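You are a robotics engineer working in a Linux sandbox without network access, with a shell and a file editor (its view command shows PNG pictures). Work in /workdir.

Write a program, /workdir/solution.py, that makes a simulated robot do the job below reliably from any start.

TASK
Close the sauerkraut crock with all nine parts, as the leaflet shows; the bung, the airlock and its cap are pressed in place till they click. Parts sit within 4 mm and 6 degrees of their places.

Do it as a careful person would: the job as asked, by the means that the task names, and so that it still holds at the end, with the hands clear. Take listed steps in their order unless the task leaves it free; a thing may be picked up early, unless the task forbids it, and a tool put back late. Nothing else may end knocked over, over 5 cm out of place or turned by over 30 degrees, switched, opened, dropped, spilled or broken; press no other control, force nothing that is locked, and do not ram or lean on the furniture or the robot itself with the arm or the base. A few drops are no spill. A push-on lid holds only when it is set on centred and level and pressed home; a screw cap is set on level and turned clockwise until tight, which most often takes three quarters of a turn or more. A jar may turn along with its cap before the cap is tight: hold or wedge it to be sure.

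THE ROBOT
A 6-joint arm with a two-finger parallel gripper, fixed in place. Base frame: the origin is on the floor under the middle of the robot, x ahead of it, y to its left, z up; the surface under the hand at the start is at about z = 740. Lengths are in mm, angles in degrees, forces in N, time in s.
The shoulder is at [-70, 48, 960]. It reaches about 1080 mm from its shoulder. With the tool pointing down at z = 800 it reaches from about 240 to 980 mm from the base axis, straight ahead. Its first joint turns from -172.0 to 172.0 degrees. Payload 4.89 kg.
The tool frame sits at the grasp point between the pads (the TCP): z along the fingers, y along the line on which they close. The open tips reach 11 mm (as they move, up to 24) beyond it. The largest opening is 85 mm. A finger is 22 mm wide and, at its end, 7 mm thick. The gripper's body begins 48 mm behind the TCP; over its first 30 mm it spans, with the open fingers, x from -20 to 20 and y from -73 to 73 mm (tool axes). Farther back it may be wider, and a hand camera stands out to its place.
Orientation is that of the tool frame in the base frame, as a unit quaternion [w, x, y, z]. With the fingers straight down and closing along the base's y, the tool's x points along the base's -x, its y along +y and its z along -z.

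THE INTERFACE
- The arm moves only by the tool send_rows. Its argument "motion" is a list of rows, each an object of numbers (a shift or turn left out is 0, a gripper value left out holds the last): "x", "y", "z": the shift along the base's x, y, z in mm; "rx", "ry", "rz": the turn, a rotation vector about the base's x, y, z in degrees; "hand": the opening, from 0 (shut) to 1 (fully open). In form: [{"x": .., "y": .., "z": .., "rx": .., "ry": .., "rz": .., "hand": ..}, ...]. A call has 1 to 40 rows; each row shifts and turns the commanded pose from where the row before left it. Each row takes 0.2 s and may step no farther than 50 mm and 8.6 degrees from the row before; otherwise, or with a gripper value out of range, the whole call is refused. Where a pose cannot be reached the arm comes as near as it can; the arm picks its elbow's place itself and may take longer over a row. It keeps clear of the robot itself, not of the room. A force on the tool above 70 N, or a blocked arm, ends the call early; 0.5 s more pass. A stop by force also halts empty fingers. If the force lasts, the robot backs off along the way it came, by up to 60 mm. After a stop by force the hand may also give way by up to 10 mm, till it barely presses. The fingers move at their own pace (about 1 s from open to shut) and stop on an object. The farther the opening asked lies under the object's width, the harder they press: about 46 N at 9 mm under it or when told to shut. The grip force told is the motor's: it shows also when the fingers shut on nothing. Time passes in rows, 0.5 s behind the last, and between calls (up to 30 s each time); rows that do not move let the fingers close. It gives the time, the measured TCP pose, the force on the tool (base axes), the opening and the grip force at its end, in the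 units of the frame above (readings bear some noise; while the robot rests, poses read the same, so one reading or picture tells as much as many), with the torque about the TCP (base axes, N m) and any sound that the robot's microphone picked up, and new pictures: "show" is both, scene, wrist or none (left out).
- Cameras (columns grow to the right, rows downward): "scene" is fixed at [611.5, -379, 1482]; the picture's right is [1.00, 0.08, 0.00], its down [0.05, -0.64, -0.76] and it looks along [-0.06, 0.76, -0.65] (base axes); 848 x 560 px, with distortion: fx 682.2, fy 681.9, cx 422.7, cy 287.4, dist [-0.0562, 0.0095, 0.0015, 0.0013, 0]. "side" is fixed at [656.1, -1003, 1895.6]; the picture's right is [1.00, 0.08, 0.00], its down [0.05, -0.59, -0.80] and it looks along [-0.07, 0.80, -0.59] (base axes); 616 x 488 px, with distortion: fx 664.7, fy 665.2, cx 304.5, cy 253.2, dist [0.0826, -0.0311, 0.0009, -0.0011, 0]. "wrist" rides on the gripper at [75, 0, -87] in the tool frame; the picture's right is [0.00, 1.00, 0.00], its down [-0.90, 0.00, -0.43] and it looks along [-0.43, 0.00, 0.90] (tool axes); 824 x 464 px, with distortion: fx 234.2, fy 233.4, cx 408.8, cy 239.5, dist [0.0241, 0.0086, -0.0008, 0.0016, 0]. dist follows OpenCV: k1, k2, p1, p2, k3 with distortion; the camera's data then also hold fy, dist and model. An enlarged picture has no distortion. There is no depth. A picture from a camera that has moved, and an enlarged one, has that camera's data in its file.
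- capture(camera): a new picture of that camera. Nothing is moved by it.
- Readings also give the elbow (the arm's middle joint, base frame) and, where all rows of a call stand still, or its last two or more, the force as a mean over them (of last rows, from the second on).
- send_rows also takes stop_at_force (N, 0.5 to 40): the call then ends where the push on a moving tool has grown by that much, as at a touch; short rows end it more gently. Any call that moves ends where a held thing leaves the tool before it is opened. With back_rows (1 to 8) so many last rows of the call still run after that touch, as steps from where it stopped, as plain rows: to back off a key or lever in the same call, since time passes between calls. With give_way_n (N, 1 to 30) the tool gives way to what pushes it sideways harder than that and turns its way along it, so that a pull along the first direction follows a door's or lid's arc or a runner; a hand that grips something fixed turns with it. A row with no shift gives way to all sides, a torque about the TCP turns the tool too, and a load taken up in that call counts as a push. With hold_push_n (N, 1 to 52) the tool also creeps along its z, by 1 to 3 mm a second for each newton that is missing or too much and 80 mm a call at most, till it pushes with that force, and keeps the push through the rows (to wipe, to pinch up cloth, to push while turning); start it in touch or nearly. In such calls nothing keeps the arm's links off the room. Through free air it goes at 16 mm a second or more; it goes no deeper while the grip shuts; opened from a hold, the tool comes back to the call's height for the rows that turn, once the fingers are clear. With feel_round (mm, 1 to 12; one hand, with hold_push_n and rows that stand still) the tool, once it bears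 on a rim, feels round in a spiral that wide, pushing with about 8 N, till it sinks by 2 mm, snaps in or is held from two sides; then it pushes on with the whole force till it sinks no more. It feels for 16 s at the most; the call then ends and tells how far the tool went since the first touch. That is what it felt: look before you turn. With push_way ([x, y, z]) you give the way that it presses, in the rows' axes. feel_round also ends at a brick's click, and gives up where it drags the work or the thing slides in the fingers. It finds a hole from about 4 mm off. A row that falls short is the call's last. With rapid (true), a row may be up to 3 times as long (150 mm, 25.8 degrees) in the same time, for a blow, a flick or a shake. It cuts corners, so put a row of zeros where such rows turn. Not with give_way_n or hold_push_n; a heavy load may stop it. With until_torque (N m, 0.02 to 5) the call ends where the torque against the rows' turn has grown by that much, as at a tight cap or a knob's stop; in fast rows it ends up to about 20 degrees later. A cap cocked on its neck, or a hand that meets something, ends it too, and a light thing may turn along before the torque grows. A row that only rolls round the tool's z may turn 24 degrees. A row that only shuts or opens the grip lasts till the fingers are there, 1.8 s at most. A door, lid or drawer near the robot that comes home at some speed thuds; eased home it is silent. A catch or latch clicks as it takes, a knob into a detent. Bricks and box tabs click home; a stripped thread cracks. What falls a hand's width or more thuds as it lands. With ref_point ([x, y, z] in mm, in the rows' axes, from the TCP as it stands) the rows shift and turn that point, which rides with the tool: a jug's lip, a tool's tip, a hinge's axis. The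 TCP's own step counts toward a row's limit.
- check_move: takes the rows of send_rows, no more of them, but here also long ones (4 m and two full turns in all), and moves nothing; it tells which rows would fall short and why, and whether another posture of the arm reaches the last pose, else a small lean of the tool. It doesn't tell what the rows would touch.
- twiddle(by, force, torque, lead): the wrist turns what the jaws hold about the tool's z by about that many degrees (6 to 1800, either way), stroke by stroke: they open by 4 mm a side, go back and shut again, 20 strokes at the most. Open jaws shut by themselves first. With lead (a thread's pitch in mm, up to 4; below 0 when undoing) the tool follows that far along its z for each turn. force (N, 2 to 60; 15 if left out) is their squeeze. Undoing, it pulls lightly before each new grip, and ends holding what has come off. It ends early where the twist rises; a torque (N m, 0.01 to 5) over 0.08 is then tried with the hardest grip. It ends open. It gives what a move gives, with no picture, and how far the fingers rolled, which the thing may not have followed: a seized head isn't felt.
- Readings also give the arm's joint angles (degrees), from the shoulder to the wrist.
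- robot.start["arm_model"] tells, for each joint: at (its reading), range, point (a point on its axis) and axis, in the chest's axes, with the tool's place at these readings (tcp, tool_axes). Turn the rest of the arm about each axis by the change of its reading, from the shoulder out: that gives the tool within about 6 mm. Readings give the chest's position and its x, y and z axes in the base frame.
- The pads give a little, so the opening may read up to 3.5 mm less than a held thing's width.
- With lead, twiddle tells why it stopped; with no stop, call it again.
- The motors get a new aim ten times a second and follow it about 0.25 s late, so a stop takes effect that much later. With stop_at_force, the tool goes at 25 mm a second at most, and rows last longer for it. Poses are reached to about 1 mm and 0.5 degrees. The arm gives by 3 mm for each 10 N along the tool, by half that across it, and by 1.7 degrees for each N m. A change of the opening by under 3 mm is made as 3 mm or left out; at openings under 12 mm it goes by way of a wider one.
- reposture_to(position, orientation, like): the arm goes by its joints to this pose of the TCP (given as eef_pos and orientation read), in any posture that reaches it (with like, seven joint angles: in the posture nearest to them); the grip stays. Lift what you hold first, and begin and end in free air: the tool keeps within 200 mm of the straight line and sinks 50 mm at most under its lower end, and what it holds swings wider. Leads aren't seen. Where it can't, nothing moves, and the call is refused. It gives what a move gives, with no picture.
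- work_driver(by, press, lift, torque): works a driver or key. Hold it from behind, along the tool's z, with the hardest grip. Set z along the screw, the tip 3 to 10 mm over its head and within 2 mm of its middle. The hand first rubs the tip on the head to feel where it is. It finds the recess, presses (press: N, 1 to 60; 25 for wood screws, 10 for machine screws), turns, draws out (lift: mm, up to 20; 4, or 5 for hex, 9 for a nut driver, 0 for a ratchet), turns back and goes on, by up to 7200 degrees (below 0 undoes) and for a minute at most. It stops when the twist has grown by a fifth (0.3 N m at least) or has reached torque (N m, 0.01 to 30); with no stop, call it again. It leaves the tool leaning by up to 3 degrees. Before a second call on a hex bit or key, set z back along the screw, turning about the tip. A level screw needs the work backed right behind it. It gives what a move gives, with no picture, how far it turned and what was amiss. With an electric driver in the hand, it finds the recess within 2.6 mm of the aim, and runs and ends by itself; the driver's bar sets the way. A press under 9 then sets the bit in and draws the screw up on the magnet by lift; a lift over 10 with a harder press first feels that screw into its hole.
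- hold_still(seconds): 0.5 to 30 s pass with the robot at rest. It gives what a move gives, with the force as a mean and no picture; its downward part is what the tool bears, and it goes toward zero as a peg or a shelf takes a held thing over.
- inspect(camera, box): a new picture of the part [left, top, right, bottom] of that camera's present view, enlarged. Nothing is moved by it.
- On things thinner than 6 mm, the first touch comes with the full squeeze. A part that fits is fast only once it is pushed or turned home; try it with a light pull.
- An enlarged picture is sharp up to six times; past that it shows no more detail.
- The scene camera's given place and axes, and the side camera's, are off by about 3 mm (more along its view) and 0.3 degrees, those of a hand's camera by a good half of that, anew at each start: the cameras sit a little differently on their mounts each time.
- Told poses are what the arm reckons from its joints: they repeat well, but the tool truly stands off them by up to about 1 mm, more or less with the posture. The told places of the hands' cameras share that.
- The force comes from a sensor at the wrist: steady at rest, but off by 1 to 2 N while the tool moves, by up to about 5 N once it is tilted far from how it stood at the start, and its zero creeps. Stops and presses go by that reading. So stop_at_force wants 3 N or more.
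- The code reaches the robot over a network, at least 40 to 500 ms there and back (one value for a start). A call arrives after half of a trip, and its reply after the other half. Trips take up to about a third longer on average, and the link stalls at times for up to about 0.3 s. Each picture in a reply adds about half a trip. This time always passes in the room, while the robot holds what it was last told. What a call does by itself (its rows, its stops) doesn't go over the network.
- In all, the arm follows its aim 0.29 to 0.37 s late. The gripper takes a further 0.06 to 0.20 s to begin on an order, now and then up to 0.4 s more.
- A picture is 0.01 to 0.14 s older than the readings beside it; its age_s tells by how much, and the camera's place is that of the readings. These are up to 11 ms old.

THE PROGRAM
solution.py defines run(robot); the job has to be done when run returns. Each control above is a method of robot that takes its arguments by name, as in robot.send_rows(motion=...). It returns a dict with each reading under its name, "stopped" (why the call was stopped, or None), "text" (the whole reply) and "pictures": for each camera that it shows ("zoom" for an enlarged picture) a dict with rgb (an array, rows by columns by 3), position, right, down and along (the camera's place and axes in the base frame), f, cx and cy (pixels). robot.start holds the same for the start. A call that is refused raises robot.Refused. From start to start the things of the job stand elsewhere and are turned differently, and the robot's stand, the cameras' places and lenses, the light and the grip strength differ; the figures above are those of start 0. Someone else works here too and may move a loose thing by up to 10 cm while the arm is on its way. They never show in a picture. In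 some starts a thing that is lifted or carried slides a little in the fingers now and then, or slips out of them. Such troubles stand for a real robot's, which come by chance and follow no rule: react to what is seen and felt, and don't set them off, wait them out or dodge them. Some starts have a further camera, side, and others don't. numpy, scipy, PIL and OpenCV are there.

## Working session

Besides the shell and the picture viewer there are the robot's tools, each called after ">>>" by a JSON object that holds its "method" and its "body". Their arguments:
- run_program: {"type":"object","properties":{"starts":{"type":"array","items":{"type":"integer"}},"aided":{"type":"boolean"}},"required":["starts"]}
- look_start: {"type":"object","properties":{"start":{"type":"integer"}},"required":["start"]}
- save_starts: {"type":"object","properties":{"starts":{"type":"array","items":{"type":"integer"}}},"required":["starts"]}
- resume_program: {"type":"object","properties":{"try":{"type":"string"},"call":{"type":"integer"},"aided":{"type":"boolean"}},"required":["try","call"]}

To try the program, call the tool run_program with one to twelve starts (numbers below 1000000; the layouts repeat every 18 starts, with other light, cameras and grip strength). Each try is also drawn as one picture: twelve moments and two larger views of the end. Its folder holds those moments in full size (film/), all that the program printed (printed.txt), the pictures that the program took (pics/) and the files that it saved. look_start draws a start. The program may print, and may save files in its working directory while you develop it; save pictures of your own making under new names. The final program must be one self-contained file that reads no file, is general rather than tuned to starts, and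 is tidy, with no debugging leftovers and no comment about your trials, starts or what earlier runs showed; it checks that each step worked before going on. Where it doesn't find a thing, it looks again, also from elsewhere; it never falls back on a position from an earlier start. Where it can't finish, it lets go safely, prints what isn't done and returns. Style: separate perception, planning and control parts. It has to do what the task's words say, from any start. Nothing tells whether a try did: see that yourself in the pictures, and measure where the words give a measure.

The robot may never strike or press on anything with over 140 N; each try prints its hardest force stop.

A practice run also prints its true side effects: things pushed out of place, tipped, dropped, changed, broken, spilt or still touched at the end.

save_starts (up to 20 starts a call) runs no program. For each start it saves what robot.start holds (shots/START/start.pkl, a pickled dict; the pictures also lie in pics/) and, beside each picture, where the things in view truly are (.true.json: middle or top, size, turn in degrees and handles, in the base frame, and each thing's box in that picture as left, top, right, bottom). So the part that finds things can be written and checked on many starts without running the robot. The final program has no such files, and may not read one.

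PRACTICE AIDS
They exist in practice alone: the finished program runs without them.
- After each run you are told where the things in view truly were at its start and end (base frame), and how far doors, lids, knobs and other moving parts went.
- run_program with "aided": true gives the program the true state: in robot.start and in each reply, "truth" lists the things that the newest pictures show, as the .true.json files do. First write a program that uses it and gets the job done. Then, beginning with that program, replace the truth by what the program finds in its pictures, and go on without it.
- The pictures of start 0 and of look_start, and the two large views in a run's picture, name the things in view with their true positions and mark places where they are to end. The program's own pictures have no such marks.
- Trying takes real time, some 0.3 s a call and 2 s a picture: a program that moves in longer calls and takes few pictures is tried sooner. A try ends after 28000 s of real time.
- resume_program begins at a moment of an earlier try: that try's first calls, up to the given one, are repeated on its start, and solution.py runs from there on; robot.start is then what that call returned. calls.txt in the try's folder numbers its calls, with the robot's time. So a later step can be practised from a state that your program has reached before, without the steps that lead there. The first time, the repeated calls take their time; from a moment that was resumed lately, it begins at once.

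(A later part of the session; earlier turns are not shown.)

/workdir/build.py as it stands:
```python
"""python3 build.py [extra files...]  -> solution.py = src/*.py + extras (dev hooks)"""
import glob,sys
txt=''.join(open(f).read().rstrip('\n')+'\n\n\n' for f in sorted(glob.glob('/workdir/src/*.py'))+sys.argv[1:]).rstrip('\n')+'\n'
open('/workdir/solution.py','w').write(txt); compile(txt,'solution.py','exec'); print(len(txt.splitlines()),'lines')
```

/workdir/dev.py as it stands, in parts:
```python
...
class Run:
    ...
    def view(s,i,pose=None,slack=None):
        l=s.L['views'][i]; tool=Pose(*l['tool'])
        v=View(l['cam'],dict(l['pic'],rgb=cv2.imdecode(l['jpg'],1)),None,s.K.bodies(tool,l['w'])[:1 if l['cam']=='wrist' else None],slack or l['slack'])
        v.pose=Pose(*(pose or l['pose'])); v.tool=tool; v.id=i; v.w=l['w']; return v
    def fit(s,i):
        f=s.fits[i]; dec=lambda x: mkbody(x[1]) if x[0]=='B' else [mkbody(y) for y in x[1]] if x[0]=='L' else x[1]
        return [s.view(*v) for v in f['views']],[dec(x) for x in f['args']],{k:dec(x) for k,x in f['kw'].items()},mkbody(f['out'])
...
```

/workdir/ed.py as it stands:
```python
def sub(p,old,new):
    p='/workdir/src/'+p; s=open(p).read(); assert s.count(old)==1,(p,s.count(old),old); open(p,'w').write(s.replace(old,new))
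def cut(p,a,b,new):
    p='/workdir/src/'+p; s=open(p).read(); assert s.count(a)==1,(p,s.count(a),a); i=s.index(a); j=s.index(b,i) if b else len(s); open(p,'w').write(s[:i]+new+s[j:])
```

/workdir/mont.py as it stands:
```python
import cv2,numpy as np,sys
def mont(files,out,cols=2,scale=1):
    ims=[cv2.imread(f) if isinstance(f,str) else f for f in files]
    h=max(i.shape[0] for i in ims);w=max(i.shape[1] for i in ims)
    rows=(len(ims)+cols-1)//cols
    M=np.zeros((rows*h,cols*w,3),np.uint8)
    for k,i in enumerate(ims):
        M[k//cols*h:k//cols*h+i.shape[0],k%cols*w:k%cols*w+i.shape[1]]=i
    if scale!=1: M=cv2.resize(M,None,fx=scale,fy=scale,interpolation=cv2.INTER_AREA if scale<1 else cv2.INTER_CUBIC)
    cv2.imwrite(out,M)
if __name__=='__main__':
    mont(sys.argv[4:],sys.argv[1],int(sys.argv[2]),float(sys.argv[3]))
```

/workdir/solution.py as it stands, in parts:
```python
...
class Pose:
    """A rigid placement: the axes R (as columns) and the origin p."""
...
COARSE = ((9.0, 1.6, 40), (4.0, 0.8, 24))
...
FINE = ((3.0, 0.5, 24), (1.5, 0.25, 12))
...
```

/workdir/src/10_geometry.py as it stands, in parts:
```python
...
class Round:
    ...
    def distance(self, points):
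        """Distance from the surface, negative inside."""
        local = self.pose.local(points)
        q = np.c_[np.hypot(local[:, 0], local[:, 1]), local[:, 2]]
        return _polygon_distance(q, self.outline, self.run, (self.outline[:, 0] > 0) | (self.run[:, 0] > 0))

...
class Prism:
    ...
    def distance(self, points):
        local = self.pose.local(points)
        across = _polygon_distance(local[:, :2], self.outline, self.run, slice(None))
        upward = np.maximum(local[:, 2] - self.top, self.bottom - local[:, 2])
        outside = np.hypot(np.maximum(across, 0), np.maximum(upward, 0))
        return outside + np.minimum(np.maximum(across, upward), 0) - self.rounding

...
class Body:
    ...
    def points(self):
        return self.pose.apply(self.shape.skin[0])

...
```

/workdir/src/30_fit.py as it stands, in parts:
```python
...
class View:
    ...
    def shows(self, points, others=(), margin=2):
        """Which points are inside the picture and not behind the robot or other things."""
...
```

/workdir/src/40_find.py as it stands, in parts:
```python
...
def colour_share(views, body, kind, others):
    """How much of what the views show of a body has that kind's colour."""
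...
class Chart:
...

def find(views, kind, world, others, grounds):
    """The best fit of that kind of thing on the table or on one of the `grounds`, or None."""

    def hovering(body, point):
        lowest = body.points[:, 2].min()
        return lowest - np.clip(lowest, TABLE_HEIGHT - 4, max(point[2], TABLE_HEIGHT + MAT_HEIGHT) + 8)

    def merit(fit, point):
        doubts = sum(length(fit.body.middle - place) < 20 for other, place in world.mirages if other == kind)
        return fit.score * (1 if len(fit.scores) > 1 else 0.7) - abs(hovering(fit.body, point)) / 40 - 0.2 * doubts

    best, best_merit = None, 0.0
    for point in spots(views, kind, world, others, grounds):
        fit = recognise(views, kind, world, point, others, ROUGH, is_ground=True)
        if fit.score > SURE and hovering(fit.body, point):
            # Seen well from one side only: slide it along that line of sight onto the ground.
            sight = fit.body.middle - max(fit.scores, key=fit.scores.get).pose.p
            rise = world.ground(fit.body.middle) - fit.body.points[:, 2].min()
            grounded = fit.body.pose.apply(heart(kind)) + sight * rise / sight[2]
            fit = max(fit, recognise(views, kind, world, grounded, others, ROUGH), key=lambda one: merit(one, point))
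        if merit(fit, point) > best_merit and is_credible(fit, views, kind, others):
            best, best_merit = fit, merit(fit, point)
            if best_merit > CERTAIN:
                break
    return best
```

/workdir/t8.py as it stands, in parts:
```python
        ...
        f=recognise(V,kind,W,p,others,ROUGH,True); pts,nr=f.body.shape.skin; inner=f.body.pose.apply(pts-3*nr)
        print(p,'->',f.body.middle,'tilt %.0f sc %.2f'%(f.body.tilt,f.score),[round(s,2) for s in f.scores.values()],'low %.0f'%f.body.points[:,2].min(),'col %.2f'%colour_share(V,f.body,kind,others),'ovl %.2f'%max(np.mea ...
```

```bash
cd /workdir && cat src/65_lookout.py src/70_handler.py src/80_job.py
```

```text
# ======================================================================================
# Skills: looking from the right places
# ======================================================================================

CLOSE = COARSE[1:] + FINE


class CrockMoved(Trouble):
    """The crock isn't seen where it was."""


class Lookout:
    """Moves the hand camera about, and keeps the world's picture up to date."""

    def __init__(self, world, eyes, planner, mover):
        self.world, self.eyes, self.planner, self.mover, self.arm = world, eyes, planner, mover, mover.arm

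    def overviews(self):
        """Pictures of the whole work area, from four places over the mat."""
        mat, views = self.world.fixed["mat"].pose, []
        stops = sorted((-330, -110, 110, 330), reverse=bool(mat.local(self.arm.tool.p)[0] > 0))
        for i, along in enumerate(stops):
            self.mover.go(self.planner.viewpoint(mat.apply((along, -55, 0)), 480, self.arm.tool,
                                                 lambda tool: 9 * (1 - abs(tool.R[:, 1] @ mat.R[:, 0]))), 290)
            if not self.eyes.is_calibrated:
                self.eyes.calibrate_wrist(views)
            for near, far in ((-310, -60), (-60, 200)):
                views.append(self.eyes.picture("wrist", mat.apply([(along, near, 0), (along, far, 0)]), 0.8))
            along = stops[i - 2] * 1.15
            views.append(self.eyes.picture("scene", mat.apply(
                [(along + a, b, 0) for a in (-140, 140) for b in (-300, 190)]), 1.5))
        return views

    def survey(self):
        """Find the mat, the leaflet and the loose things."""
        whole = self.eyes.picture("scene", slack=3)
        mat = find_mat(whole) or find_mat(self.eyes.picture("wrist"))
        if mat is None:
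            raise Trouble("the work board isn't in sight")
        self.world.fixed["mat"] = mat
        self.identify(self.overviews(), whole)

    def identify(self, views, whole):
        """Large and plain things come first: they set the scene camera, and aren't then taken for the others."""
        world = self.world
        wrist, scene = ([view for view in views if view.camera == camera] for camera in ("wrist", "scene"))
        world.fixed["mat"] = fit_body(wrist, world.fixed["mat"], (6, 6, 0), 0, 1, ((14, 3, 30),) + ROUGH).body
        self.eyes.balance([*views, whole], world.fixed["mat"])
        leaflet = find_leaflet([*views, whole], world.fixed["mat"])
        if leaflet is not None:
            world.fixed["leaflet"] = leaflet
        for name in ("crock", "lid", "plate", "seal", "cap", "bung"):
            self.spot(name, wrist)
        if len(world.loose) > 2:
            self.eyes.calibrate_scene(scene, list(world.loose.values()))
        for name in ("crock", "lid", "plate", "seal", "weight 1", "weight 2", "cap", "bung", "airlock"):
            self.spot(name, views)
        cloth = find_cloth(views, self.world)
        if cloth is not None:
            self.world.fixed["cloth"] = cloth
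        for name in ("holder", "float"):
            self.spot(name, views)

    def spot(self, name, views):
        """Find a thing anywhere in the views; tell whether it was found."""
        world = self.world
        grounds = [world.loose[other] for other in world.members("crock") if name in world.handled]
        fit = find(views, kind_of(name), world, world.hiders(*world.members(name)), [world.fixed["mat"]] + grounds)
        if fit is None:
            return False
        self._update(name, fit.body)
        return True

    def _update(self, name, body):
        if name == "crock" and name in self.world.loose:
            old = self.world.loose[name].pose
            self.world.move_crock(body.pose @ Pose(turn(Z, 0 if old.R[:, 0] @ body.pose.R[:, 0] > 0 else 180)))
        else:
            self.world.loose[name] = body

    def search(self, name):
        """Look for a thing around the place where it was, and then everywhere."""
        last = self.world.loose.get(name)
        if last is not None:
            place = np.r_[last.middle[:2], self.world.ground(last.middle) + 20]
            self.mover.go(self.planner.viewpoint(place, 400, self.arm.tool), 130)
            around = place + [(x, y, 0) for x in (-150, 150) for y in (-150, 150)]
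            if self.spot(name, [self.eyes.picture("wrist", around, 0.6), self.eyes.picture("scene", around, 1.2)]):
                return
        views = self.overviews()
        if not self.spot(name, views) and not (self.world.fixed.pop("cloth", None) and self.spot(name, views)):
            raise Trouble("it isn't in sight")

    def study(self, name):
        """Take a close look at a loose thing, and give the views that show it."""
        world, kind = self.world, kind_of(name)
        body = world.shell() if name == "crock" else world.loose[name]

        def taste(tool):
            return 12 * abs(abs(tool.R @ SIGHT @ body.pose.axis) - 0.65) if 50 < body.tilt < 130 else 0.0

        distance = max(200, 2.6 * world.loose[name].shape.radius) + (130 if world.held else 0)
        self.mover.go(self.planner.viewpoint(body.middle, distance, self.arm.tool, taste,
                                             world.hiders(*world.members(name))))
        views = [self.eyes.close_up("wrist", [body], 16), self.eyes.close_up("scene", [body], 16, 1.2)]
        hiders = world.hiders("cloth", *world.members(name))
        fit = recognise(views, kind, world, body.pose.apply(heart(kind)), hiders, CLOSE)
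        is_unmoved = fit.score > SURE and length(fit.body.middle - world.loose[name].middle) < 5
        if not (is_unmoved or is_credible(fit, views, kind, hiders)):
            world.mirages.append((kind, world.loose[name].middle))
            raise Trouble("it isn't where it was")
        self._update(name, fit.body)
        return views

    def find_and_study(self, name, is_lost=False):
        if name in self.world.loose and not is_lost:
            try:
                return self.study(name)
            except Trouble as trouble:
                print(f"{name}: {trouble}; looking again")
        self.search(name)
        return self.study(name)

    def study_crock(self):
        """Measure the crock from two sides."""
        views = self.find_and_study("crock")
        shell, first = self.world.shell(), views[0].pose.p
        self.mover.go(self.planner.viewpoint(shell.middle + 30 * Z, 390 if self.world.held else 260, self.arm.tool,
                                             lambda tool: -length(tool.apply(CAMERA_PLACE) - first) / 60))
        views.append(self.eyes.close_up("wrist", [shell], 8))
        self._measure_crock(views, 2, 2, 2)

    def _measure_crock(self, views, shift, tilt, spin):
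        """Fit the crock with what closes it, and set the scene camera (the second view) by it."""
        world = self.world
        fit = fit_body(views, world.shell(), shift, tilt, spin, CLOSE, world.hiders(*world.members("crock")))
        if fit.score < SURE:
            raise CrockMoved("the crock isn't where it was")
        world.move_crock(fit.body.pose)
        if fit.scores.get(views[1], 0) > SURE:
            self.eyes.correct("scene", Pose(p=-fit.shifts[views[1]]), views[1:2])
            views[1].slack = 0.25

    def confirm(self, name, views):
        """A last look at a part under the hand; gives how far it lies from where it was thought to."""
        body = self.world.loose[name]
        fresh = [self.eyes.close_up("wrist", [body], 8, 0.1), self.eyes.close_up("scene", [body], 12, 1.2)]
        fit = fit_body(views + fresh, body, 2, 3, 0 if body.shape.is_round else 2, FINE, self.world.hiders(name))
        if max([fit.scores[view] for view in fresh if view in fit.scores] or [1]) < min(SURE, 0.6 * fit.score):
            raise Trouble("it has been moved")
        self.world.loose[name] = fit.body
        return fit.body.pose @ body.pose.inverse()

    def see_at_seat(self, name):
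        """Measure a part that is over or in its seat, and its support in the same pictures."""
        world, support = self.world, SEATS[kind_of(name)].support
        part, base = world.loose[name], world.loose[support]
        mouth = Body(SHAPES["cap"], base.pose @ along_axis(base.shape.height - 16))
        shown = [part, mouth if support in ("lid", "bung") else base]
        views = [self.eyes.close_up("wrist", shown, 7, 0.05), self.eyes.close_up("scene", shown, 9, 0.6)]
        self._measure_crock(views, (2, 2, 0.8), 0.7, 0.5)
        if support != "crock":
            fit = fit_body(views, world.loose[support], 0.7, 0.7, 0, FINE, world.hiders(support))
            if fit.score > 1.25 * SURE:
                world.loose[support] = fit.body

        shape = part.shape
        if world.held == "bung":
            part = Body(Squashed(shape, min(1.0, (self.arm.opening + 0.5) / shape.size[1])), part.pose)
        spin = 0 if shape.is_round else 2
        fit = fit_body(views, part, 2.5, 4, spin, CLOSE, world.hiders(name))
        if fit.score < 1.25 * SURE:
            wide = fit_body(views, part, 6, 10, 3 * spin, ((18, 3, 60),) + COARSE + FINE, world.hiders(name))
            fit = max(fit, wide, key=lambda one: one.score)
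        if not world.held and fit.score >= SURE:
            # Pictures tell little about a small tilt: take the part as lying flat where that fits as well.
            flat = fit.body.pose.turned(swing(fit.body.pose.axis, world.loose[support].pose.axis), fit.body.middle)
            flat = fit_body(views, fit.body.at(flat), 1.5, 0.3, spin, FINE, world.hiders(name))
            fit = flat if flat.score > 0.94 * fit.score else fit
        if fit.score < SURE:
            return False
        world.loose[name] = Body(shape, fit.body.pose)
        return True
# ======================================================================================
# Skills: taking, putting and pressing
# ======================================================================================

SQUEEZE = {"plate": 10, "weight": 10, "seal": 6, "lid": 10, "bung": 8, "airlock": 7, "float": 5, "cap": 6}
LIGHT_PUSH, FULL_PUSH = 7.0, 56.0
HELD_PUSH = {"bung": 17.0, "airlock": 14.0}     # enough to make them stand in their seats; a light push for the rest


class BadHold(Trouble):
    """The part has to be set down and taken anew."""


class Handler:
    """Moves one part at a time."""

    def __init__(self, world, planner, mover, lookout):
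        self.world, self.planner, self.mover, self.lookout, self.arm = world, planner, mover, lookout, mover.arm

    def is_holding(self):
        world = self.world
        return bool(world.held) and self.arm.squeeze > 4 and (
            self.arm.opening > world.grip.width - SQUEEZE[kind_of(world.held)] + 1.2)

    def take(self, name, grip, station, views):
        arm, world = self.arm, self.world
        self.mover.go(station.above(PICK_HOVER))
        station.tool = self.lookout.confirm(name, views) @ station.tool
        arm.set_opening(station.opening)
        self.mover.way_out = station.above(PICK_HOVER).p
        arm.move([station.above(PICK_HOVER - 10), station.above(40)], 15, rest=1)
        if arm.feel(station.tool, 6, 4):
            arm.settle_at(station.tool, 0.7)
        elif length(arm.tool.p - station.tool.p) > 3:
            raise Trouble("the fingers met something")
        arm.set_opening(grip.width - SQUEEZE[kind_of(name)], rest=2)
        closing = arm.tool.R[:, 1]
        centred = arm.tool.shifted(closing * ((station.tool.p - arm.tool.p) @ closing))
        world.held = name
        world.grip = Grip(grip.pose @ station.tool.inverse() @ centred, grip.width, grip.cost, leeway=2.0)
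        if not self.is_holding() or arm.opening > grip.width + 2.5:
            world.held = None
            arm.set_opening(station.opening)
            raise Trouble("the fingers didn't close on it as they should")
        world.handled.add(name)
        self.mover.back_off()

    def line_up(self, name):
        """Bring the held part over its seat, and give the station that puts it home."""
        arm, world = self.arm, self.world
        station = self.planner.place(name, world.grip, arm.tool)[1]
        if station is None:
            raise BadHold("it can't be put home as it is held")
        hover = SEATS[kind_of(name)].entry + PLACE_HOVER - release_height(name, world.grip)
        self.mover.go(station.above(hover))
        for _ in range(4):
            if not self.is_holding():
                raise Trouble("it slipped out")
            if not self.lookout.see_at_seat(name):
                raise BadHold("it isn't in the fingers as it was taken")
            part = world.loose[name]
            world.grip.pose = part.pose.inverse() @ arm.tool
            home = min(world.seats(name), key=lambda pose: length(rotvec(pose.R @ part.pose.R.T)))
            if part.shape.is_round:
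                home = Pose(swing(part.pose.axis, home.axis) @ part.pose.R, home.p)
            fall = unit(home.axis + 1.5 * Z) * release_height(name, world.grip)
            station.tool = home.shifted(fall) @ world.grip.pose
            station.way = home.axis
            goal = station.above(hover)
            if length(goal.p - arm.tool.p) < 3 and length(rotvec(goal.R @ arm.tool.R.T)) < 2.5:
                return station
            arm.move([goal], 10)
            world.carry(arm.tool)
        raise BadHold("it keeps shifting in the fingers")

    def put(self, name, is_retry):
        """Lower the held part into its seat and let go."""
        arm, seat = self.arm, SEATS[kind_of(name)]
        station = self.line_up(name)
        raised = release_height(name, self.world.grip)
        depth, down, snaps = seat.entry - raised, -station.way, arm.snaps

        def left():
            return (station.tool.p - arm.tool.p) @ down

        self.mover.way_out = station.above(depth + PLACE_HOVER).p
        arm.move([station.above(depth + 8)], 8, rest=1)
        arm.settle_at(station.above(depth + 8))
        unloaded = arm.force
        if depth < 25 or arm.feel(station.above(8), 4, 2.5):
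            arm.feel(station.above(0 if raised else -6), 4, 1)
        allowed = depth - 3 if seat.clicks else min(6, seat.entry / 2)
        if left() > 1.2 and (seat.clicks or left() < 10):
            arm.press(down, HELD_PUSH.get(name, LIGHT_PUSH), left() - 0.5, unloaded)
        if left() > allowed and is_retry and arm.snaps == snaps:
            arm.feel_round(down, unloaded)
        if left() > 2 and arm.snaps > snaps:    # the jolt of the click has made the arm back off, lid and all
            arm.feel(station.above(-2), 4, 1)
        elif left() > allowed:
            raise Trouble("it doesn't go in")
        self.let_go(station, depth + PLACE_HOVER + 35)
        self.world.loose[name] = self.world.loose[name].at(self.world.loose[name].pose.shifted(raised * down))

    def let_go(self, station, clearance):
        self.world.carry(self.arm.tool)
        self.world.held = None
        self.arm.set_opening(station.opening)
        self.mover.way_out = station.above(clearance).p
        self.mover.back_off()
        self.arm.set_opening(FULL_OPENING)

    def set_down(self):
        """Put the held part on a free piece of the mat."""
        station = self.planner.rest(self.world.held, self.world.grip, self.arm.tool)[1]
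        if station is None:
            raise Trouble("there is no place to set it down")
        self.mover.go(station.above(PICK_HOVER))
        self.mover.way_out = station.above(PICK_HOVER).p
        self.arm.feel(station.above(-10), 4, 2)
        self.let_go(station, PICK_HOVER)

    def press_home(self, name):
        """Press a part into its seat with the finger tips, till it snaps."""
        arm = self.arm
        station = self.planner.press(name, arm.tool)
        self.mover.go(station.above(30))
        arm.set_opening(station.opening)
        self.mover.way_out = station.above(40).p
        arm.move([station.above(8)], 8, rest=1)
        arm.settle_at(station.above(8))
        unloaded = arm.force
        if not arm.feel(station.above(-6), 4, 1):
            arm.press(-station.way, FULL_PUSH, self.world.misplacement(name)[1] + 6, unloaded)
        part = self.world.loose[name]
        sunk = np.clip((station.tool.p - arm.tool.p) @ station.way, 0, max(0, self.world.misplacement(name)[1]))
        self.world.loose[name] = part.at(part.pose.shifted(-sunk * station.way))
        self.mover.back_off()
        arm.set_opening(FULL_OPENING)
# ======================================================================================
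# The job
# ======================================================================================

TRIES = 8                   # for each part


class Job:
    """Puts the parts in one after the other, and goes on only when the last one is seen to be home."""

    def __init__(self, robot):
        kinematics = Kinematics(robot.start)
        self.world, self.arm = World(), Arm(robot)
        self.parking = self.arm.tool
        self.eyes = Eyes(robot, self.arm, kinematics)
        self.planner = Planner(self.world, kinematics, self.eyes.whole["scene"].pose.p)
        self.mover = Mover(self.arm, self.world, self.planner)
        self.lookout = Lookout(self.world, self.eyes, self.planner, self.mover)
        self.handler = Handler(self.world, self.planner, self.mover, self.lookout)

    def fetch(self, name, is_lost):
        """Get a part into the hand, unless it sits in its seat. If need be, it is laid out better first."""
        world = self.world
        for _ in range(3):
            views = self.lookout.find_and_study(name, is_lost)
            if world.is_near_home(name) and self.lookout.see_at_seat(name) and (
                    world.is_home(name) or world.is_entered(name)):
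                return
            for goal in (self.planner.place, self.planner.rest):
                grip, station = self.planner.transfer(name, self.arm.tool, goal)
                if grip is not None:
                    break
            else:
                raise Trouble("there is no way to take it")
            self.handler.take(name, grip, station, views)
            if goal == self.planner.place:
                return
            self.handler.set_down()
        raise Trouble("no grip suits both its place and its seat")

    def secure(self, name, snaps):
        """See that a part is home; press it if it has to click and hasn't since `snaps` were counted."""
        world, seat = self.world, SEATS[kind_of(name)]
        for presses in range(4):
            is_seen = self.lookout.see_at_seat(name)
            if seat.clicks and self.arm.snaps > snaps:
                if not (is_seen and world.is_home(name)):
                    world.loose[name] = Body(SHAPES[name], world.seats(name)[0])
                return
            if not is_seen:
                raise Trouble("it isn't in its seat")
            if world.is_home(name) and (not seat.clicks or presses == 3):
                return
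            if not world.is_entered(name) or presses == 3:
                raise Trouble("it sits badly")
            self.handler.press_home(name)

    def recover(self, trouble):
        """Bring the hand and the world's picture in order after a trouble; tell whether a part was lost."""
        is_lost = bool(self.world.held) and not self.handler.is_holding()
        if is_lost:
            self.world.carry(self.arm.tool)
            self.world.slips.append((self.world.held, self.world.grip.width, self.world.grip.cost))
            self.world.held = None
        self.mover.back_off()
        if not self.world.held:
            self.arm.set_opening(FULL_OPENING)
        if isinstance(trouble, CrockMoved):
            self.lookout.study_crock()
        elif isinstance(trouble, BadHold) and self.world.held:
            self.handler.set_down()
        return is_lost

    def install(self, name):
        snaps, trouble = self.arm.snaps, None
        for _ in range(TRIES):
            try:
                is_lost = trouble is not None and self.recover(trouble)
                is_retry = bool(self.world.held)
                has_clicked = SEATS[kind_of(name)].clicks and self.arm.snaps > snaps
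                if not (is_retry or has_clicked):
                    self.fetch(name, is_lost)
                if self.world.held:
                    self.handler.put(name, is_retry)
                self.secure(name, snaps)
                self.world.seated.append(name)
                return
            except Trouble as new_trouble:
                trouble = new_trouble
                print(f"{name}: {trouble}")
        raise Trouble(f"gave up on the {name}")

    def recheck(self, name):
        """See that a part wasn't pushed off its place by the one after it."""
        self.world.seated.remove(name)
        self.install(name)

    def retire(self):
        """Set down what the hand still holds, and lift the hand clear of everything."""
        self.mover.back_off()
        if self.handler.is_holding():
            self.handler.set_down()
        self.arm.set_opening(FULL_OPENING)
        if "mat" in self.world.fixed:
            self.mover.go(self.parking, 120)

    def run(self):
        try:
            self.lookout.survey()
            self.lookout.study_crock()
            for name in ORDER:
                self.install(name)
                if name == "weight 2":
                    self.recheck("weight 1")
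        except Trouble as trouble:
            print(f"Stopping: {trouble}.")
        try:
            self.retire()
        except Trouble as trouble:
            print(f"The hand couldn't draw back: {trouble}.")
        missing = [name for name in ORDER if name not in self.world.seated]
        print(f"Not done: {', '.join(missing)}." if missing else "The crock is closed.")


def run(robot):
    Job(robot).run()
```

View /workdir/v/a.png

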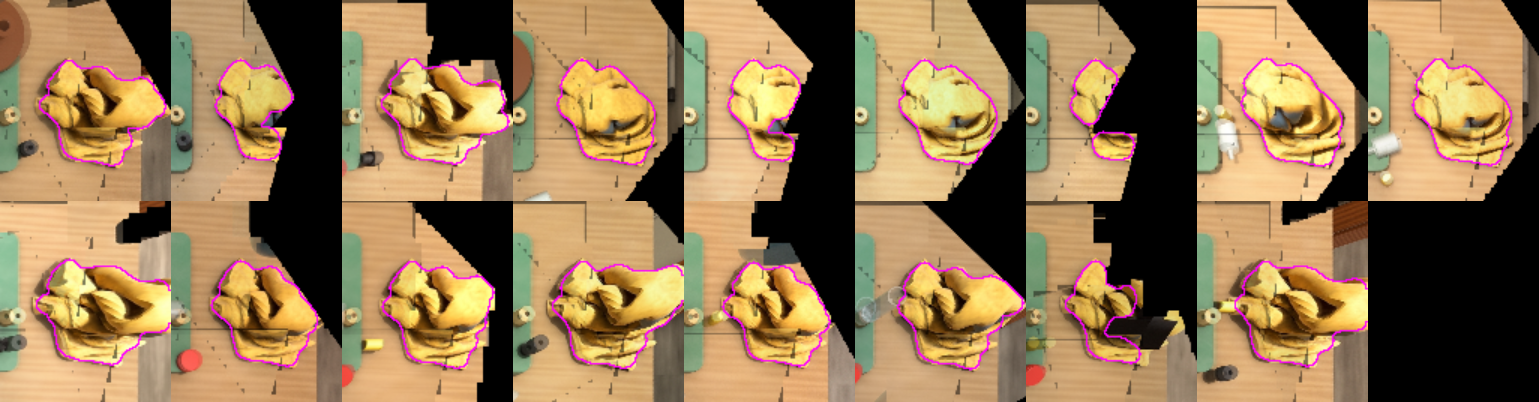

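```bash
cd /workdir && export OMP_NUM_THREADS=1 && (python3 t8.py 016_start30 float & python3 t8.py 016_start35 float; wait); cat dev.py x_log.py
```

```text
true float [903.0, 95.0, 750.0] mat-local [440.97 -85.14  10.  ]
leaflet [-198.82  146.46    4.6 ]
[901.71  93.66 740.  ] -> [905.29  93.86 746.84] tilt 85 sc 0.61 [0.68, 0.54] low 735 col 0.82 ovl 0.00
[965.29 127.73 740.  ] -> [974.7  124.34 763.15] tilt 174 sc 0.47 [0.01, 0.92] low 745 col 0.50 ovl 0.05
[942.15  23.74 740.  ] -> [944.33  24.46 762.83] tilt 170 sc 0.29 [0.33, 0.24] low 744 col 0.91 ovl 0.04
[1050.48  -54.55  740.  ] -> [1052.74  -50.56  758.02] tilt 6 sc 0.80 [0.86] low 740 col 0.00 ovl 0.01
[965.41  64.09 740.  ] -> [963.88  63.25 762.56] tilt 8 sc 0.48 [0.58, 0.45, 0.44] low 744 col 0.51 ovl 0.04
[196.04 830.55 740.  ] -> [202.11 841.95 747.74] tilt 69 sc 0.37 [0.25, 0.49] low 732 col 0.22 ovl 0.00
[1067.05  157.62  740.  ] -> [1070.7   145.    747.84] tilt 86 sc 0.82 [0.72, 0.89] low 736 col 0.53 ovl 0.28
[878.35 108.47 752.  ] -> [875.76 109.23 773.37] tilt 75 sc 0.22 [0.07, 0.38] low 759 col 0.27 ovl 0.00
[976.19 -31.35 740.  ] -> [972.87 -29.57 752.69] tilt 15 sc 0.20 [0.02, 0.31] low 734 col 0.44 ovl 0.16
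[299.92 862.57 740.  ] -> [293.47 869.4  752.74] tilt 88 sc 0.23 [0.31, 0.15] low 742 col 0.06 ovl 0.00
true float [815.0, 219.0, 751.0] mat-local [440.53  -7.58  11.  ]
leaflet [-190.42  144.57    3.56]
[818.57 213.42 740.  ] -> [814.96 217.23 749.7 ] tilt 86 sc 0.63 [0.82, 0.56, 0.52] low 738 col 0.80 ovl 0.00
[735.82 245.19 752.  ] -> [736.36 248.42 769.94] tilt 94 sc 0.32 [0.1, 0.43, 0.42] low 758 col 0.37 ovl 0.00
[795.22 228.26 752.  ] -> [798.03 228.53 758.99] tilt 93 sc 0.44 [0.2, 0.58, 0.55] low 748 col 0.62 ovl 0.00
[791.07 105.22 740.  ] -> [794.   103.45 762.19] tilt 85 sc 0.19 [0.03, 0.25, 0.44] low 750 col 0.69 ovl 0.00
[850.52  20.4  740.  ] -> [855.39  20.14 758.43] tilt 98 sc 0.39 [0.39] low 746 col 0.49 ovl 0.00
[168.97 913.02 740.  ] -> [175.6  921.7  751.92] tilt 83 sc 0.26 [0.23, 0.29] low 740 col 0.13 ovl 0.00
[912.04  14.08 740.  ] -> [913.6   21.69 743.51] tilt 68 sc 0.60 [0.6] low 728 col 0.79 ovl 0.15
[924.63 226.22 740.  ] -> [929.26 213.54 746.8 ] tilt 98 sc 0.74 [0.77, 0.71] low 734 col 0.73 ovl 0.22
[971.45   1.39 740.  ] -> [972.51   7.67 745.18] tilt 81 sc 0.84 [0.84] low 732 col 0.02 ovl 0.28
[867.35 224.06 740.  ] -> [864.21 225.18 754.62] tilt 87 sc 0.35 [0.11, 0.39, 0.54] low 743 col 0.08 ovl 0.00
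import glob,pickle,json,time,sys
for f in sorted(glob.glob('/workdir/src/*.py')):
    exec(compile(open(f).read(),f,'exec'))
from mont import mont
np.set_printoptions(precision=2,suppress=True,linewidth=160)
def draw(view,bodies,others=(),size=500,crop=True,col=(0,255,255),gain=True):
    im=view.rgb[:,:,::-1].astype(np.float32)
    if gain: im=255*(im/255)**0.7
    im=im.astype(np.uint8).copy()
    b=bodies[0]; c,d=view.project(b.middle); h=1.2*b.shape.radius*view.f/d*np.linalg.norm(b.middle-view.pose.p)/d if crop else None
    if crop:
        s=size/(2*h); M=np.array([[s,0,size/2-s*c[0]],[0,s,size/2-s*c[1]]]); im=cv2.warpAffine(im,M,(size,size),flags=cv2.INTER_LINEAR)
    else: M=np.eye(3)[:2]
    for b in bodies:
        P,_,_,w=b.shape.edges(b.pose.local(view.pose.p),b.shape.radius/14); P=b.pose.apply(P)
        ok=view.shows(P,[o for o in others if o is not b]); px=view.project(P)[0]@M[:,:2].T+M[:,2]
        for p,ww in zip(px[ok],w[ok]): cv2.circle(im,(int(p[0]*16),int(p[1]*16)),14,col if ww>.7 else (255,0,255),-1,cv2.LINE_AA,4)
    return im
def undist(p):
    K=np.array([[p['f'],0,p['cx']],[0,p['fy'],p['cy']],[0,0,1]]); K2=K.copy(); K2[1,1]=p['f']
    return dict(p,rgb=cv2.undistort(p['rgb'],K,np.array(p['dist']),None,K2))
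def toolof(r): q=r['orientation']; return Pose(Rotation.from_quat([*q[1:],q[0]]).as_matrix(),r['eef_pos'])
def survey_log(i):
    D=pickle.load(open(glob.glob(f'runs/00[678]_start{i}/log.pkl')[0],'rb')); K=Kinematics(D['start']); V={}
    for l in D['log']:
        tool=Pose(*l['tool']); v=View(l['cam'],l['pic'],None,K.bodies(tool,l['w'])[:1 if l['cam']=='wrist' else None]); v.tool=tool; v.w=l['w']; V.setdefault(l['tag'],[]).append(v)
    T={}
    for t in json.load(open(f'shots/{i}/pics/000_scene.true.json'))['things']+[t for L in D['truth'] for t in L]:
        n={'sauerkraut crock':'crock','press plate':'plate','half-moon weight':'weight','crock seal':'seal','crock lid':'lid','rubber bung':'bung','airlock':'airlock','airlock float':'float','airlock cap':'cap'}.get(t['name'],t['name'])
        if n=='weight': n='weight 1' if 'weight 1' not in T or length(np.subtract(T['weight 1']['centre'],t['centre']))<5 else 'weight 2'
        T[n]=t
    return V,T,K,D
def pad_mount(v):
    bl,sl=v.blockers,v.slack; v.blockers=[]; v.slack=0.01
    f=fit_body([v],Body(Shape(pad_boxes(v.w),False),v.tool),2.0,0,0,((5,0.6,40),(1.5,0.25,12))); v.blockers,v.slack=bl,sl
    return v.told.inverse()@v.tool@f.body.pose.inverse()@v.told
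def mkbody(d):
    k,p=d
    if isinstance(k,str): return Body(SHAPES[k],Pose(*p))
    if k[0][0]=='G': return Body(Group([mkbody(x) for x in k[0][1]]),Pose(*p))
    if k[0][0]=='H':
        h=Heap.__new__(Heap); vars(h).update(k[0][1]); return Body(Shape([h],False),Pose(*p))
    return Body(Shape([Round(s[1],Pose(*s[2])) if s[0]=='R' else Prism(s[1],s[2],s[3],Pose(*s[4])) for s in k],False),Pose(*p))
class Run:
    def __init__(s,name):
        s.dir=sorted(glob.glob(f"/workdir/runs/{name}*"))[0] if not name.startswith('runs') else name
        s.L=pickle.load(open(s.dir+'/log.pkl','rb')); s.K=Kinematics(s.L['start']); s.fits=s.L['fits']
    def view(s,i,pose=None,slack=None):
        l=s.L['views'][i]; tool=Pose(*l['tool'])
        v=View(l['cam'],dict(l['pic'],rgb=cv2.imdecode(l['jpg'],1)),None,s.K.bodies(tool,l['w'])[:1 if l['cam']=='wrist' else None],slack or l['slack'])
        v.pose=Pose(*(pose or l['pose'])); v.tool=tool; v.id=i; v.w=l['w']; return v
    def fit(s,i):
        f=s.fits[i]; dec=lambda x: mkbody(x[1]) if x[0]=='B' else [mkbody(y) for y in x[1]] if x[0]=='L' else x[1]
        return [s.view(*v) for v in f['views']],[dec(x) for x in f['args']],{k:dec(x) for k,x in f['kw'].items()},mkbody(f['out'])
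    def others(s,i):
        _,a,k,_=s.fit(i); return next((x for x in [*a,*k.values()] if isinstance(x,list) and x and isinstance(x[0],Body)),[])
    def show(s,i,size=420,body=None):
        V,a,k,b=s.fit(i); o=s.others(i); b=body or b
        return [draw(v,[b],o,size) for v in V if v.shows(b.points[::20]).any()]
# ---- development hooks ----
import pickle, time, traceback
LOG=dict(views=[],fits=[],events=[],snaps=[]); _T0=time.process_time(); _ROBOT=None; _CALL=[0]; _DEPTH=[0]; _TRUTH={}
_TXT=open('log.txt','w')
NAMES={'sauerkraut crock':'crock','press plate':'plate','half-moon weight':'weight','crock seal':'seal','crock lid':'lid','rubber bung':'bung','airlock':'airlock','airlock float':'float','airlock cap':'cap'}
np.set_printoptions(precision=1,suppress=True,linewidth=200)
def say(*a):
    _TXT.write(' '.join(f'{x:.2f}' if isinstance(x,(float,np.floating)) else str(x) for x in a)+'\n'); _TXT.flush()
def _pp(p): return (p.R,p.p)
def _db(b):
    if isinstance(b.shape.solids[0],Heap): return ([('H',vars(b.shape.solids[0]))],_pp(b.pose))
    if isinstance(b.shape,Group): return ([('G',[_db(x) for x in b.shape.bodies])],_pp(b.pose))
    if isinstance(b.shape,Squashed): return ('bung',_pp(b.pose))
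    for k,s in SHAPES.items():
        if s is b.shape: return (k,_pp(b.pose))
    return ([('R',s.outline,_pp(s.pose)) if isinstance(s,Round) else ('P',s.outline,s.bottom,s.top,_pp(s.pose)) for s in b.shape.solids],_pp(b.pose))
def _kind(b): d=_db(b)[0]; return d if isinstance(d,str) else 'other'
class _Spy:
    def __init__(s,r): s.r=r; s.start=r.start; s.Refused=r.Refused
    def __getattr__(s,n):
        def f(**k):
            r=getattr(s.r,n)(**k); _CALL[0]+=1
            if r.get('truth'): _TRUTH['last']=r['truth']
            if n=='send_rows':
                m=k['motion']; tot=np.array([sum(x.get(c,0) for x in m) for c in 'xyz']); o={a:(np.round(b,2) if a=='push_way' else b) for a,b in k.items() if a!='motion'}
                extra={a:b for a,b in r.items() if a not in s.start and a not in('mean force','mean torque','truth') and a[:4] not in('join','stop')}
                say(f'   #{_CALL[0]} t{r["time"]} rows',len(m),tot,'hand %.1f'%(m[0]['hand']*85) if 'hand' in m[0] else '',o or '','->',np.array(r['eef_pos']),'F',np.array(r.get('mean force',r['ft_force'])),'w',r['grip_width'],r['finger_force'],('TOUCH' if 'as was asked' in (r['stopped'] or '') else (r['stopped'] or '')[:100]),extra or '')
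            return r
        return f
_picture=Eyes.picture
def _pic(self,camera,points=None,slack=0.3):
    v=_picture(self,camera,points,slack); v.id=len(LOG['views']); T=v.told
    LOG['views'].append(dict(cam=camera,call=_CALL[0],tool=_pp(self.arm.tool),w=self.arm.opening,pose=_pp(v.pose),slack=slack,jpg=cv2.imencode('.jpg',v.rgb,[1,97,cv2.IMWRITE_JPEG_SAMPLING_FACTOR,cv2.IMWRITE_JPEG_SAMPLING_FACTOR_444])[1],truth=_TRUTH.pop('last',None),pic=dict(f=v.f,cx=v.centre[0],cy=v.centre[1],position=T.p,right=T.R[:,0],down=T.R[:,1],along=T.R[:,2])))
    return v
Eyes.picture=_pic
def _wrapfit(fn,name):
    def g(views,*a,**k):
        vs=[(v.id,_pp(v.pose),v.slack) for v in views]
        _DEPTH[0]+=1
        try: f=fn(views,*a,**k)
        finally: _DEPTH[0]-=1
        if _DEPTH[0]==0 and f is not None:
            def enc(x): return ('B',_db(x)) if isinstance(x,Body) else ('L',[_db(y) for y in x]) if isinstance(x,list) and x and isinstance(x[0],Body) else ('W',None) if isinstance(x,World) else ('V',x)
            LOG['fits'].append(dict(fn=name,views=vs,args=[enc(x) for x in a],kw={q:enc(x) for q,x in k.items()},out=_db(f.body),score=f.score))
            d=''
            if isinstance(a[0],Body): d=f'moved {f.body.middle-a[0].middle} {length(rotvec(f.body.pose.R@a[0].pose.R.T)):.1f}deg'
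            say(f'  fit{len(LOG["fits"])-1}',name,_kind(f.body),'v',[v[0] for v in vs] if len(vs)<6 else len(vs),f.score,[round(s,2) for s in f.scores.values()][:5],'mid',f.body.middle,'tilt %.1f yaw %.1f'%(f.body.tilt,bearing(f.body.pose.R[:,0])),d)
        return f
    return g
fit_body=_wrapfit(fit_body,'fit_body'); recognise=_wrapfit(recognise,'recognise'); find=_wrapfit(find,'find')
_JOB=[None]
def _trace(cls,n):
    fn=getattr(cls,n)
    def g(self,*a,**k):
        say(f'{n}',*[x for x in a if isinstance(x,(str,Trouble))],f'[call {_CALL[0]}, cpu {time.process_time()-_T0:.0f}]'); J=_JOB[0]; W=J.world
        LOG['snaps'].append(dict(fn=n,args=[x for x in a if isinstance(x,str)],call=_CALL[0],nfit=len(LOG['fits']),tool=_pp(J.arm.tool),w=J.arm.opening,fixed={q:_db(b) for q,b in W.fixed.items() if b},loose={q:_db(b) for q,b in W.loose.items()},seated=list(W.seated),mounts={q:_pp(m) for q,m in J.eyes.mounts.items()},held=W.held,grip=W.grip and (_pp(W.grip.pose),W.grip.width)))
        try: r=fn(self,*a,**k)
        except Trouble as e:
            if not hasattr(e,'told'): say('TROUBLE in',n,e); e.told=1
            raise
        if n=='transfer' and r[0]: g_,s=r; say('   grip pitch %.0f'%angle_between(g_.pose.axis,-Z),'w',g_.width,'p',g_.pose.p,'lean %.0f'%angle_between(s.tool.axis,-Z),'open',s.opening)
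        elif n=='see_at_seat' and not W.held: say('   =>',a[0],r,np.array(W.misplacement(a[0])))
        return r
    setattr(cls,n,g)
for _c in (Job,Lookout,Handler):
    for _n,_f in list(vars(_c).items()):
        if callable(_f) and _n not in('run','is_holding','find_and_study','let_go','identify') and not _n.startswith('_'): _trace(_c,_n)
_trace(Planner,'transfer')
_print=print
def print(*a): say('PRINT',*a); _print(*a)
def run(robot):
    LOG['start']={k:v for k,v in robot.start.items() if k!='pictures'}
    try: _JOB[0]=Job(_Spy(robot)); _JOB[0].run()
    except Exception as e: say(traceback.format_exc()); print('EXC',repr(e))
    finally: import resource; say('end cpu',time.process_time()-_T0,'MB',resource.getrusage(0).ru_maxrss//1024); pickle.dump(LOG,open('log.pkl','wb'))
```

```bash
cd /workdir && export OMP_NUM_THREADS=1 && python3 - <<'E'
from ed import *
sub('40_find.py','''def find(views, kind, world, others, grounds):
    """The best fit of that kind of thing on the table or on one of the `grounds`, or None."""
''','''def exposure(fit, others):
    """The largest share of a fitted body that one of its views shows."""
    return max([view.shows(fit.body.points[::3], others).mean() for view in fit.scores], default=0.0)


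def find(views, kind, world, others, grounds):
    """The best fit of that kind of thing on the table or on one of the `grounds`, or None."""
''')
sub('40_find.py','''        return fit.score * (1 if len(fit.scores) > 1 else 0.7) - abs(hovering(fit.body, point)) / 40 - 0.2 * doubts
''','''        trust = ((1 if len(fit.scores) > 1 else 0.7) * min(1, 0.4 + exposure(fit, others))
                 * min(1, 0.7 + 2 * colour_share(views, fit.body, kind, others)))
        return fit.score * trust - abs(hovering(fit.body, point)) / 40 - 0.2 * doubts
''')
s=open('t8.py').read()
s=s.replace("'ovl %.2f'%max(np.mean(o.distance(inner,0)<-1) for o in others))","'ovl %.2f'%max(np.mean(o.distance(inner,0)<-1) for o in others),'exp %.2f'%exposure(f,others))")
open('t8.py','w').write(s)
E
(python3 t8.py 016_start30 float > /tmp/a1 & python3 t8.py 016_start35 float >/tmp/a2; wait); cat /tmp/a1 /tmp/a2 | awk '{ $1="";$2="";$3=""; print }' | grep -v "sc 0.[123]"
```

```text
   95.0, 750.0] mat-local [440.97 -85.14 10. ]
   4.6 ]
   ] -> [905.29 93.86 746.84] tilt 85 sc 0.61 [0.68, 0.54] low 735 col 0.82 ovl 0.00 exp 1.00
   ] -> [974.7 124.34 763.15] tilt 174 sc 0.47 [0.01, 0.92] low 745 col 0.50 ovl 0.05 exp 0.02
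   ] -> [1052.74 -50.56 758.02] tilt 6 sc 0.80 [0.86] low 740 col 0.00 ovl 0.01 exp 0.29
   ] -> [963.88 63.25 762.56] tilt 8 sc 0.48 [0.58, 0.45, 0.44] low 744 col 0.51 ovl 0.04 exp 0.18
   ] -> [1070.7 145. 747.84] tilt 86 sc 0.82 [0.72, 0.89] low 736 col 0.53 ovl 0.28 exp 0.15
   219.0, 751.0] mat-local [440.53 -7.58 11. ]
   3.56]
   ] -> [814.96 217.23 749.7 ] tilt 86 sc 0.63 [0.82, 0.56, 0.52] low 738 col 0.80 ovl 0.00 exp 0.73
   ] -> [798.03 228.53 758.99] tilt 93 sc 0.44 [0.2, 0.58, 0.55] low 748 col 0.62 ovl 0.00 exp 0.98
   ] -> [913.6 21.69 743.51] tilt 68 sc 0.60 [0.6] low 728 col 0.79 ovl 0.15 exp 0.39
   ] -> [929.26 213.54 746.8 ] tilt 98 sc 0.74 [0.77, 0.71] low 734 col 0.73 ovl 0.22 exp 0.29
   ] -> [972.51 7.67 745.18] tilt 81 sc 0.84 [0.84] low 732 col 0.02 ovl 0.28 exp 0.07
```

```bash
cd /workdir && export OMP_NUM_THREADS=1 && python3 - <<'E'
from ed import *
sub('40_find.py','min(1, 0.4 + exposure(fit, others))','min(1, 0.2 + 1.2 * exposure(fit, others))')
E
timeout 570 python3 t7.py 015 016
```

```text
015_start18 61s G6 0.73 L[-190.  146.    7.] med 1.7 cr81 li82 pl72 se81 ca77 bu71 we69 ai67 ho77 fl80
015_start19 38s G6 0.65 L[-190.  143.    9.] med 1.4 cr74 li78 pl77 se81 ca84 bu86 we79 ai74 ho79 fl79
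015_start20 80s G6 0.69 L[-189.  140.   11.] med 3.0 cr79 li76 pl74 se82 ca81 bu64 we81 ai63 ho75 fl77
015_start21 57s G6 0.67 L[-190.  140.   11.] med 1.4 cr77 li84 pl72 se84 ca86 bu84 we79 ai69 ho80 fl83
015_start23 53s G6 0.70 L[-190.  144.    7.] med 1.8 cr78 li75 pl70 se78 ca82 bu76 we75 ai65 ho76 fl75
015_start24 43s G6 0.74 L[-189.  147.   13.] med 1.2 cr78 li75 pl73 se79 ca87 bu81 we72 ai67 ho77 fl82
015_start25 45s G6 0.73 L[-190.  139.   12.] med 1.6 cr80 li79 pl73 se79 ca85 bu82 we77 ai69 ho78 fl80
015_start26 25s G6 0.69 L[-190.  147.    0.] med 1.3 cr78 li78 pl73 se79 ca82 bu77 we79 ai78 ho74 fl73
016_start27 24s G6 0.70 L[-189.  141.   11.] med 2.2 cr81 li82 pl70 se82 ca76 bu83 we79 ai75 ho79 fl77 BAD airlock:6
016_start28 48s G6 0.69 L[-191.  140.   11.] med 1.4 cr78 li79 pl73 se81 ca80 bu79 we79 ai64 ho74 fl77
016_start29 56s G6 0.67 L[-189.  146.    6.] med 1.9 cr80 li64 pl68 se72 ca77 bu72 we66 ai67 ho75 fl73
016_start30 42s G6 0.73 L[-199.  146.    5.] med 1.8 cr80 li80 pl70 se74 ca80 bu79 we75 ai73 ho77 fl60
016_start31 48s G6 0.67 L[-191.  144.    6.] med 2.1 cr73 li77 pl71 se78 ca75 bu81 we72 ai63 ho76 fl75
016_start32 30s G6 0.76 L[-199.  148.    3.] med 1.0 cr84 li69 pl70 se83 ca83 bu81 we81 ai76 ho79 fl80
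016_start33 27s G6 0.75 L[-184.  150.   10.] med 1.9 cr79 li81 pl74 se84 ca81 bu81 we79 ai74 ho53 fl80
016_start34 24s G6 0.68 L[-190.  140.   10.] med 2.3 cr80 li79 pl76 se83 ca82 bu84 we81 ai73 ho83 fl86
016_start35 61s G6 0.67 L[-190.  145.    4.] med 2.1 cr73 li75 pl72 se81 ca80 bu82 we78 ai69 ho78 fl63
```

```bash
cd /workdir && export OMP_NUM_THREADS=1 && python3 - <<'E'
from ed import *
sub('65_lookout.py','''CLOSE = COARSE[1:] + FINE
''','''CLOSE = COARSE[1:] + FINE
OVERVIEW_SHIFTS = ((0, 0), (90, 70), (-90, -70))    # along and across the mat, so that each round sees from elsewhere
''')
sub('65_lookout.py','''planner, mover, mover.arm

    def overviews''','''planner, mover, mover.arm
        self.shifts = itertools.cycle(OVERVIEW_SHIFTS)

    def overviews''')
sub('65_lookout.py','''        mat, views = self.world.fixed["mat"].pose, []
''','''        mat, views = self.world.fixed["mat"].pose @ Pose(p=(*next(self.shifts), 0)), []
''')
E
python3 build.py x_log.py && python3 -c "import ast;ast.parse(open('solution.py').read())"
```

```text
2207 lines
```

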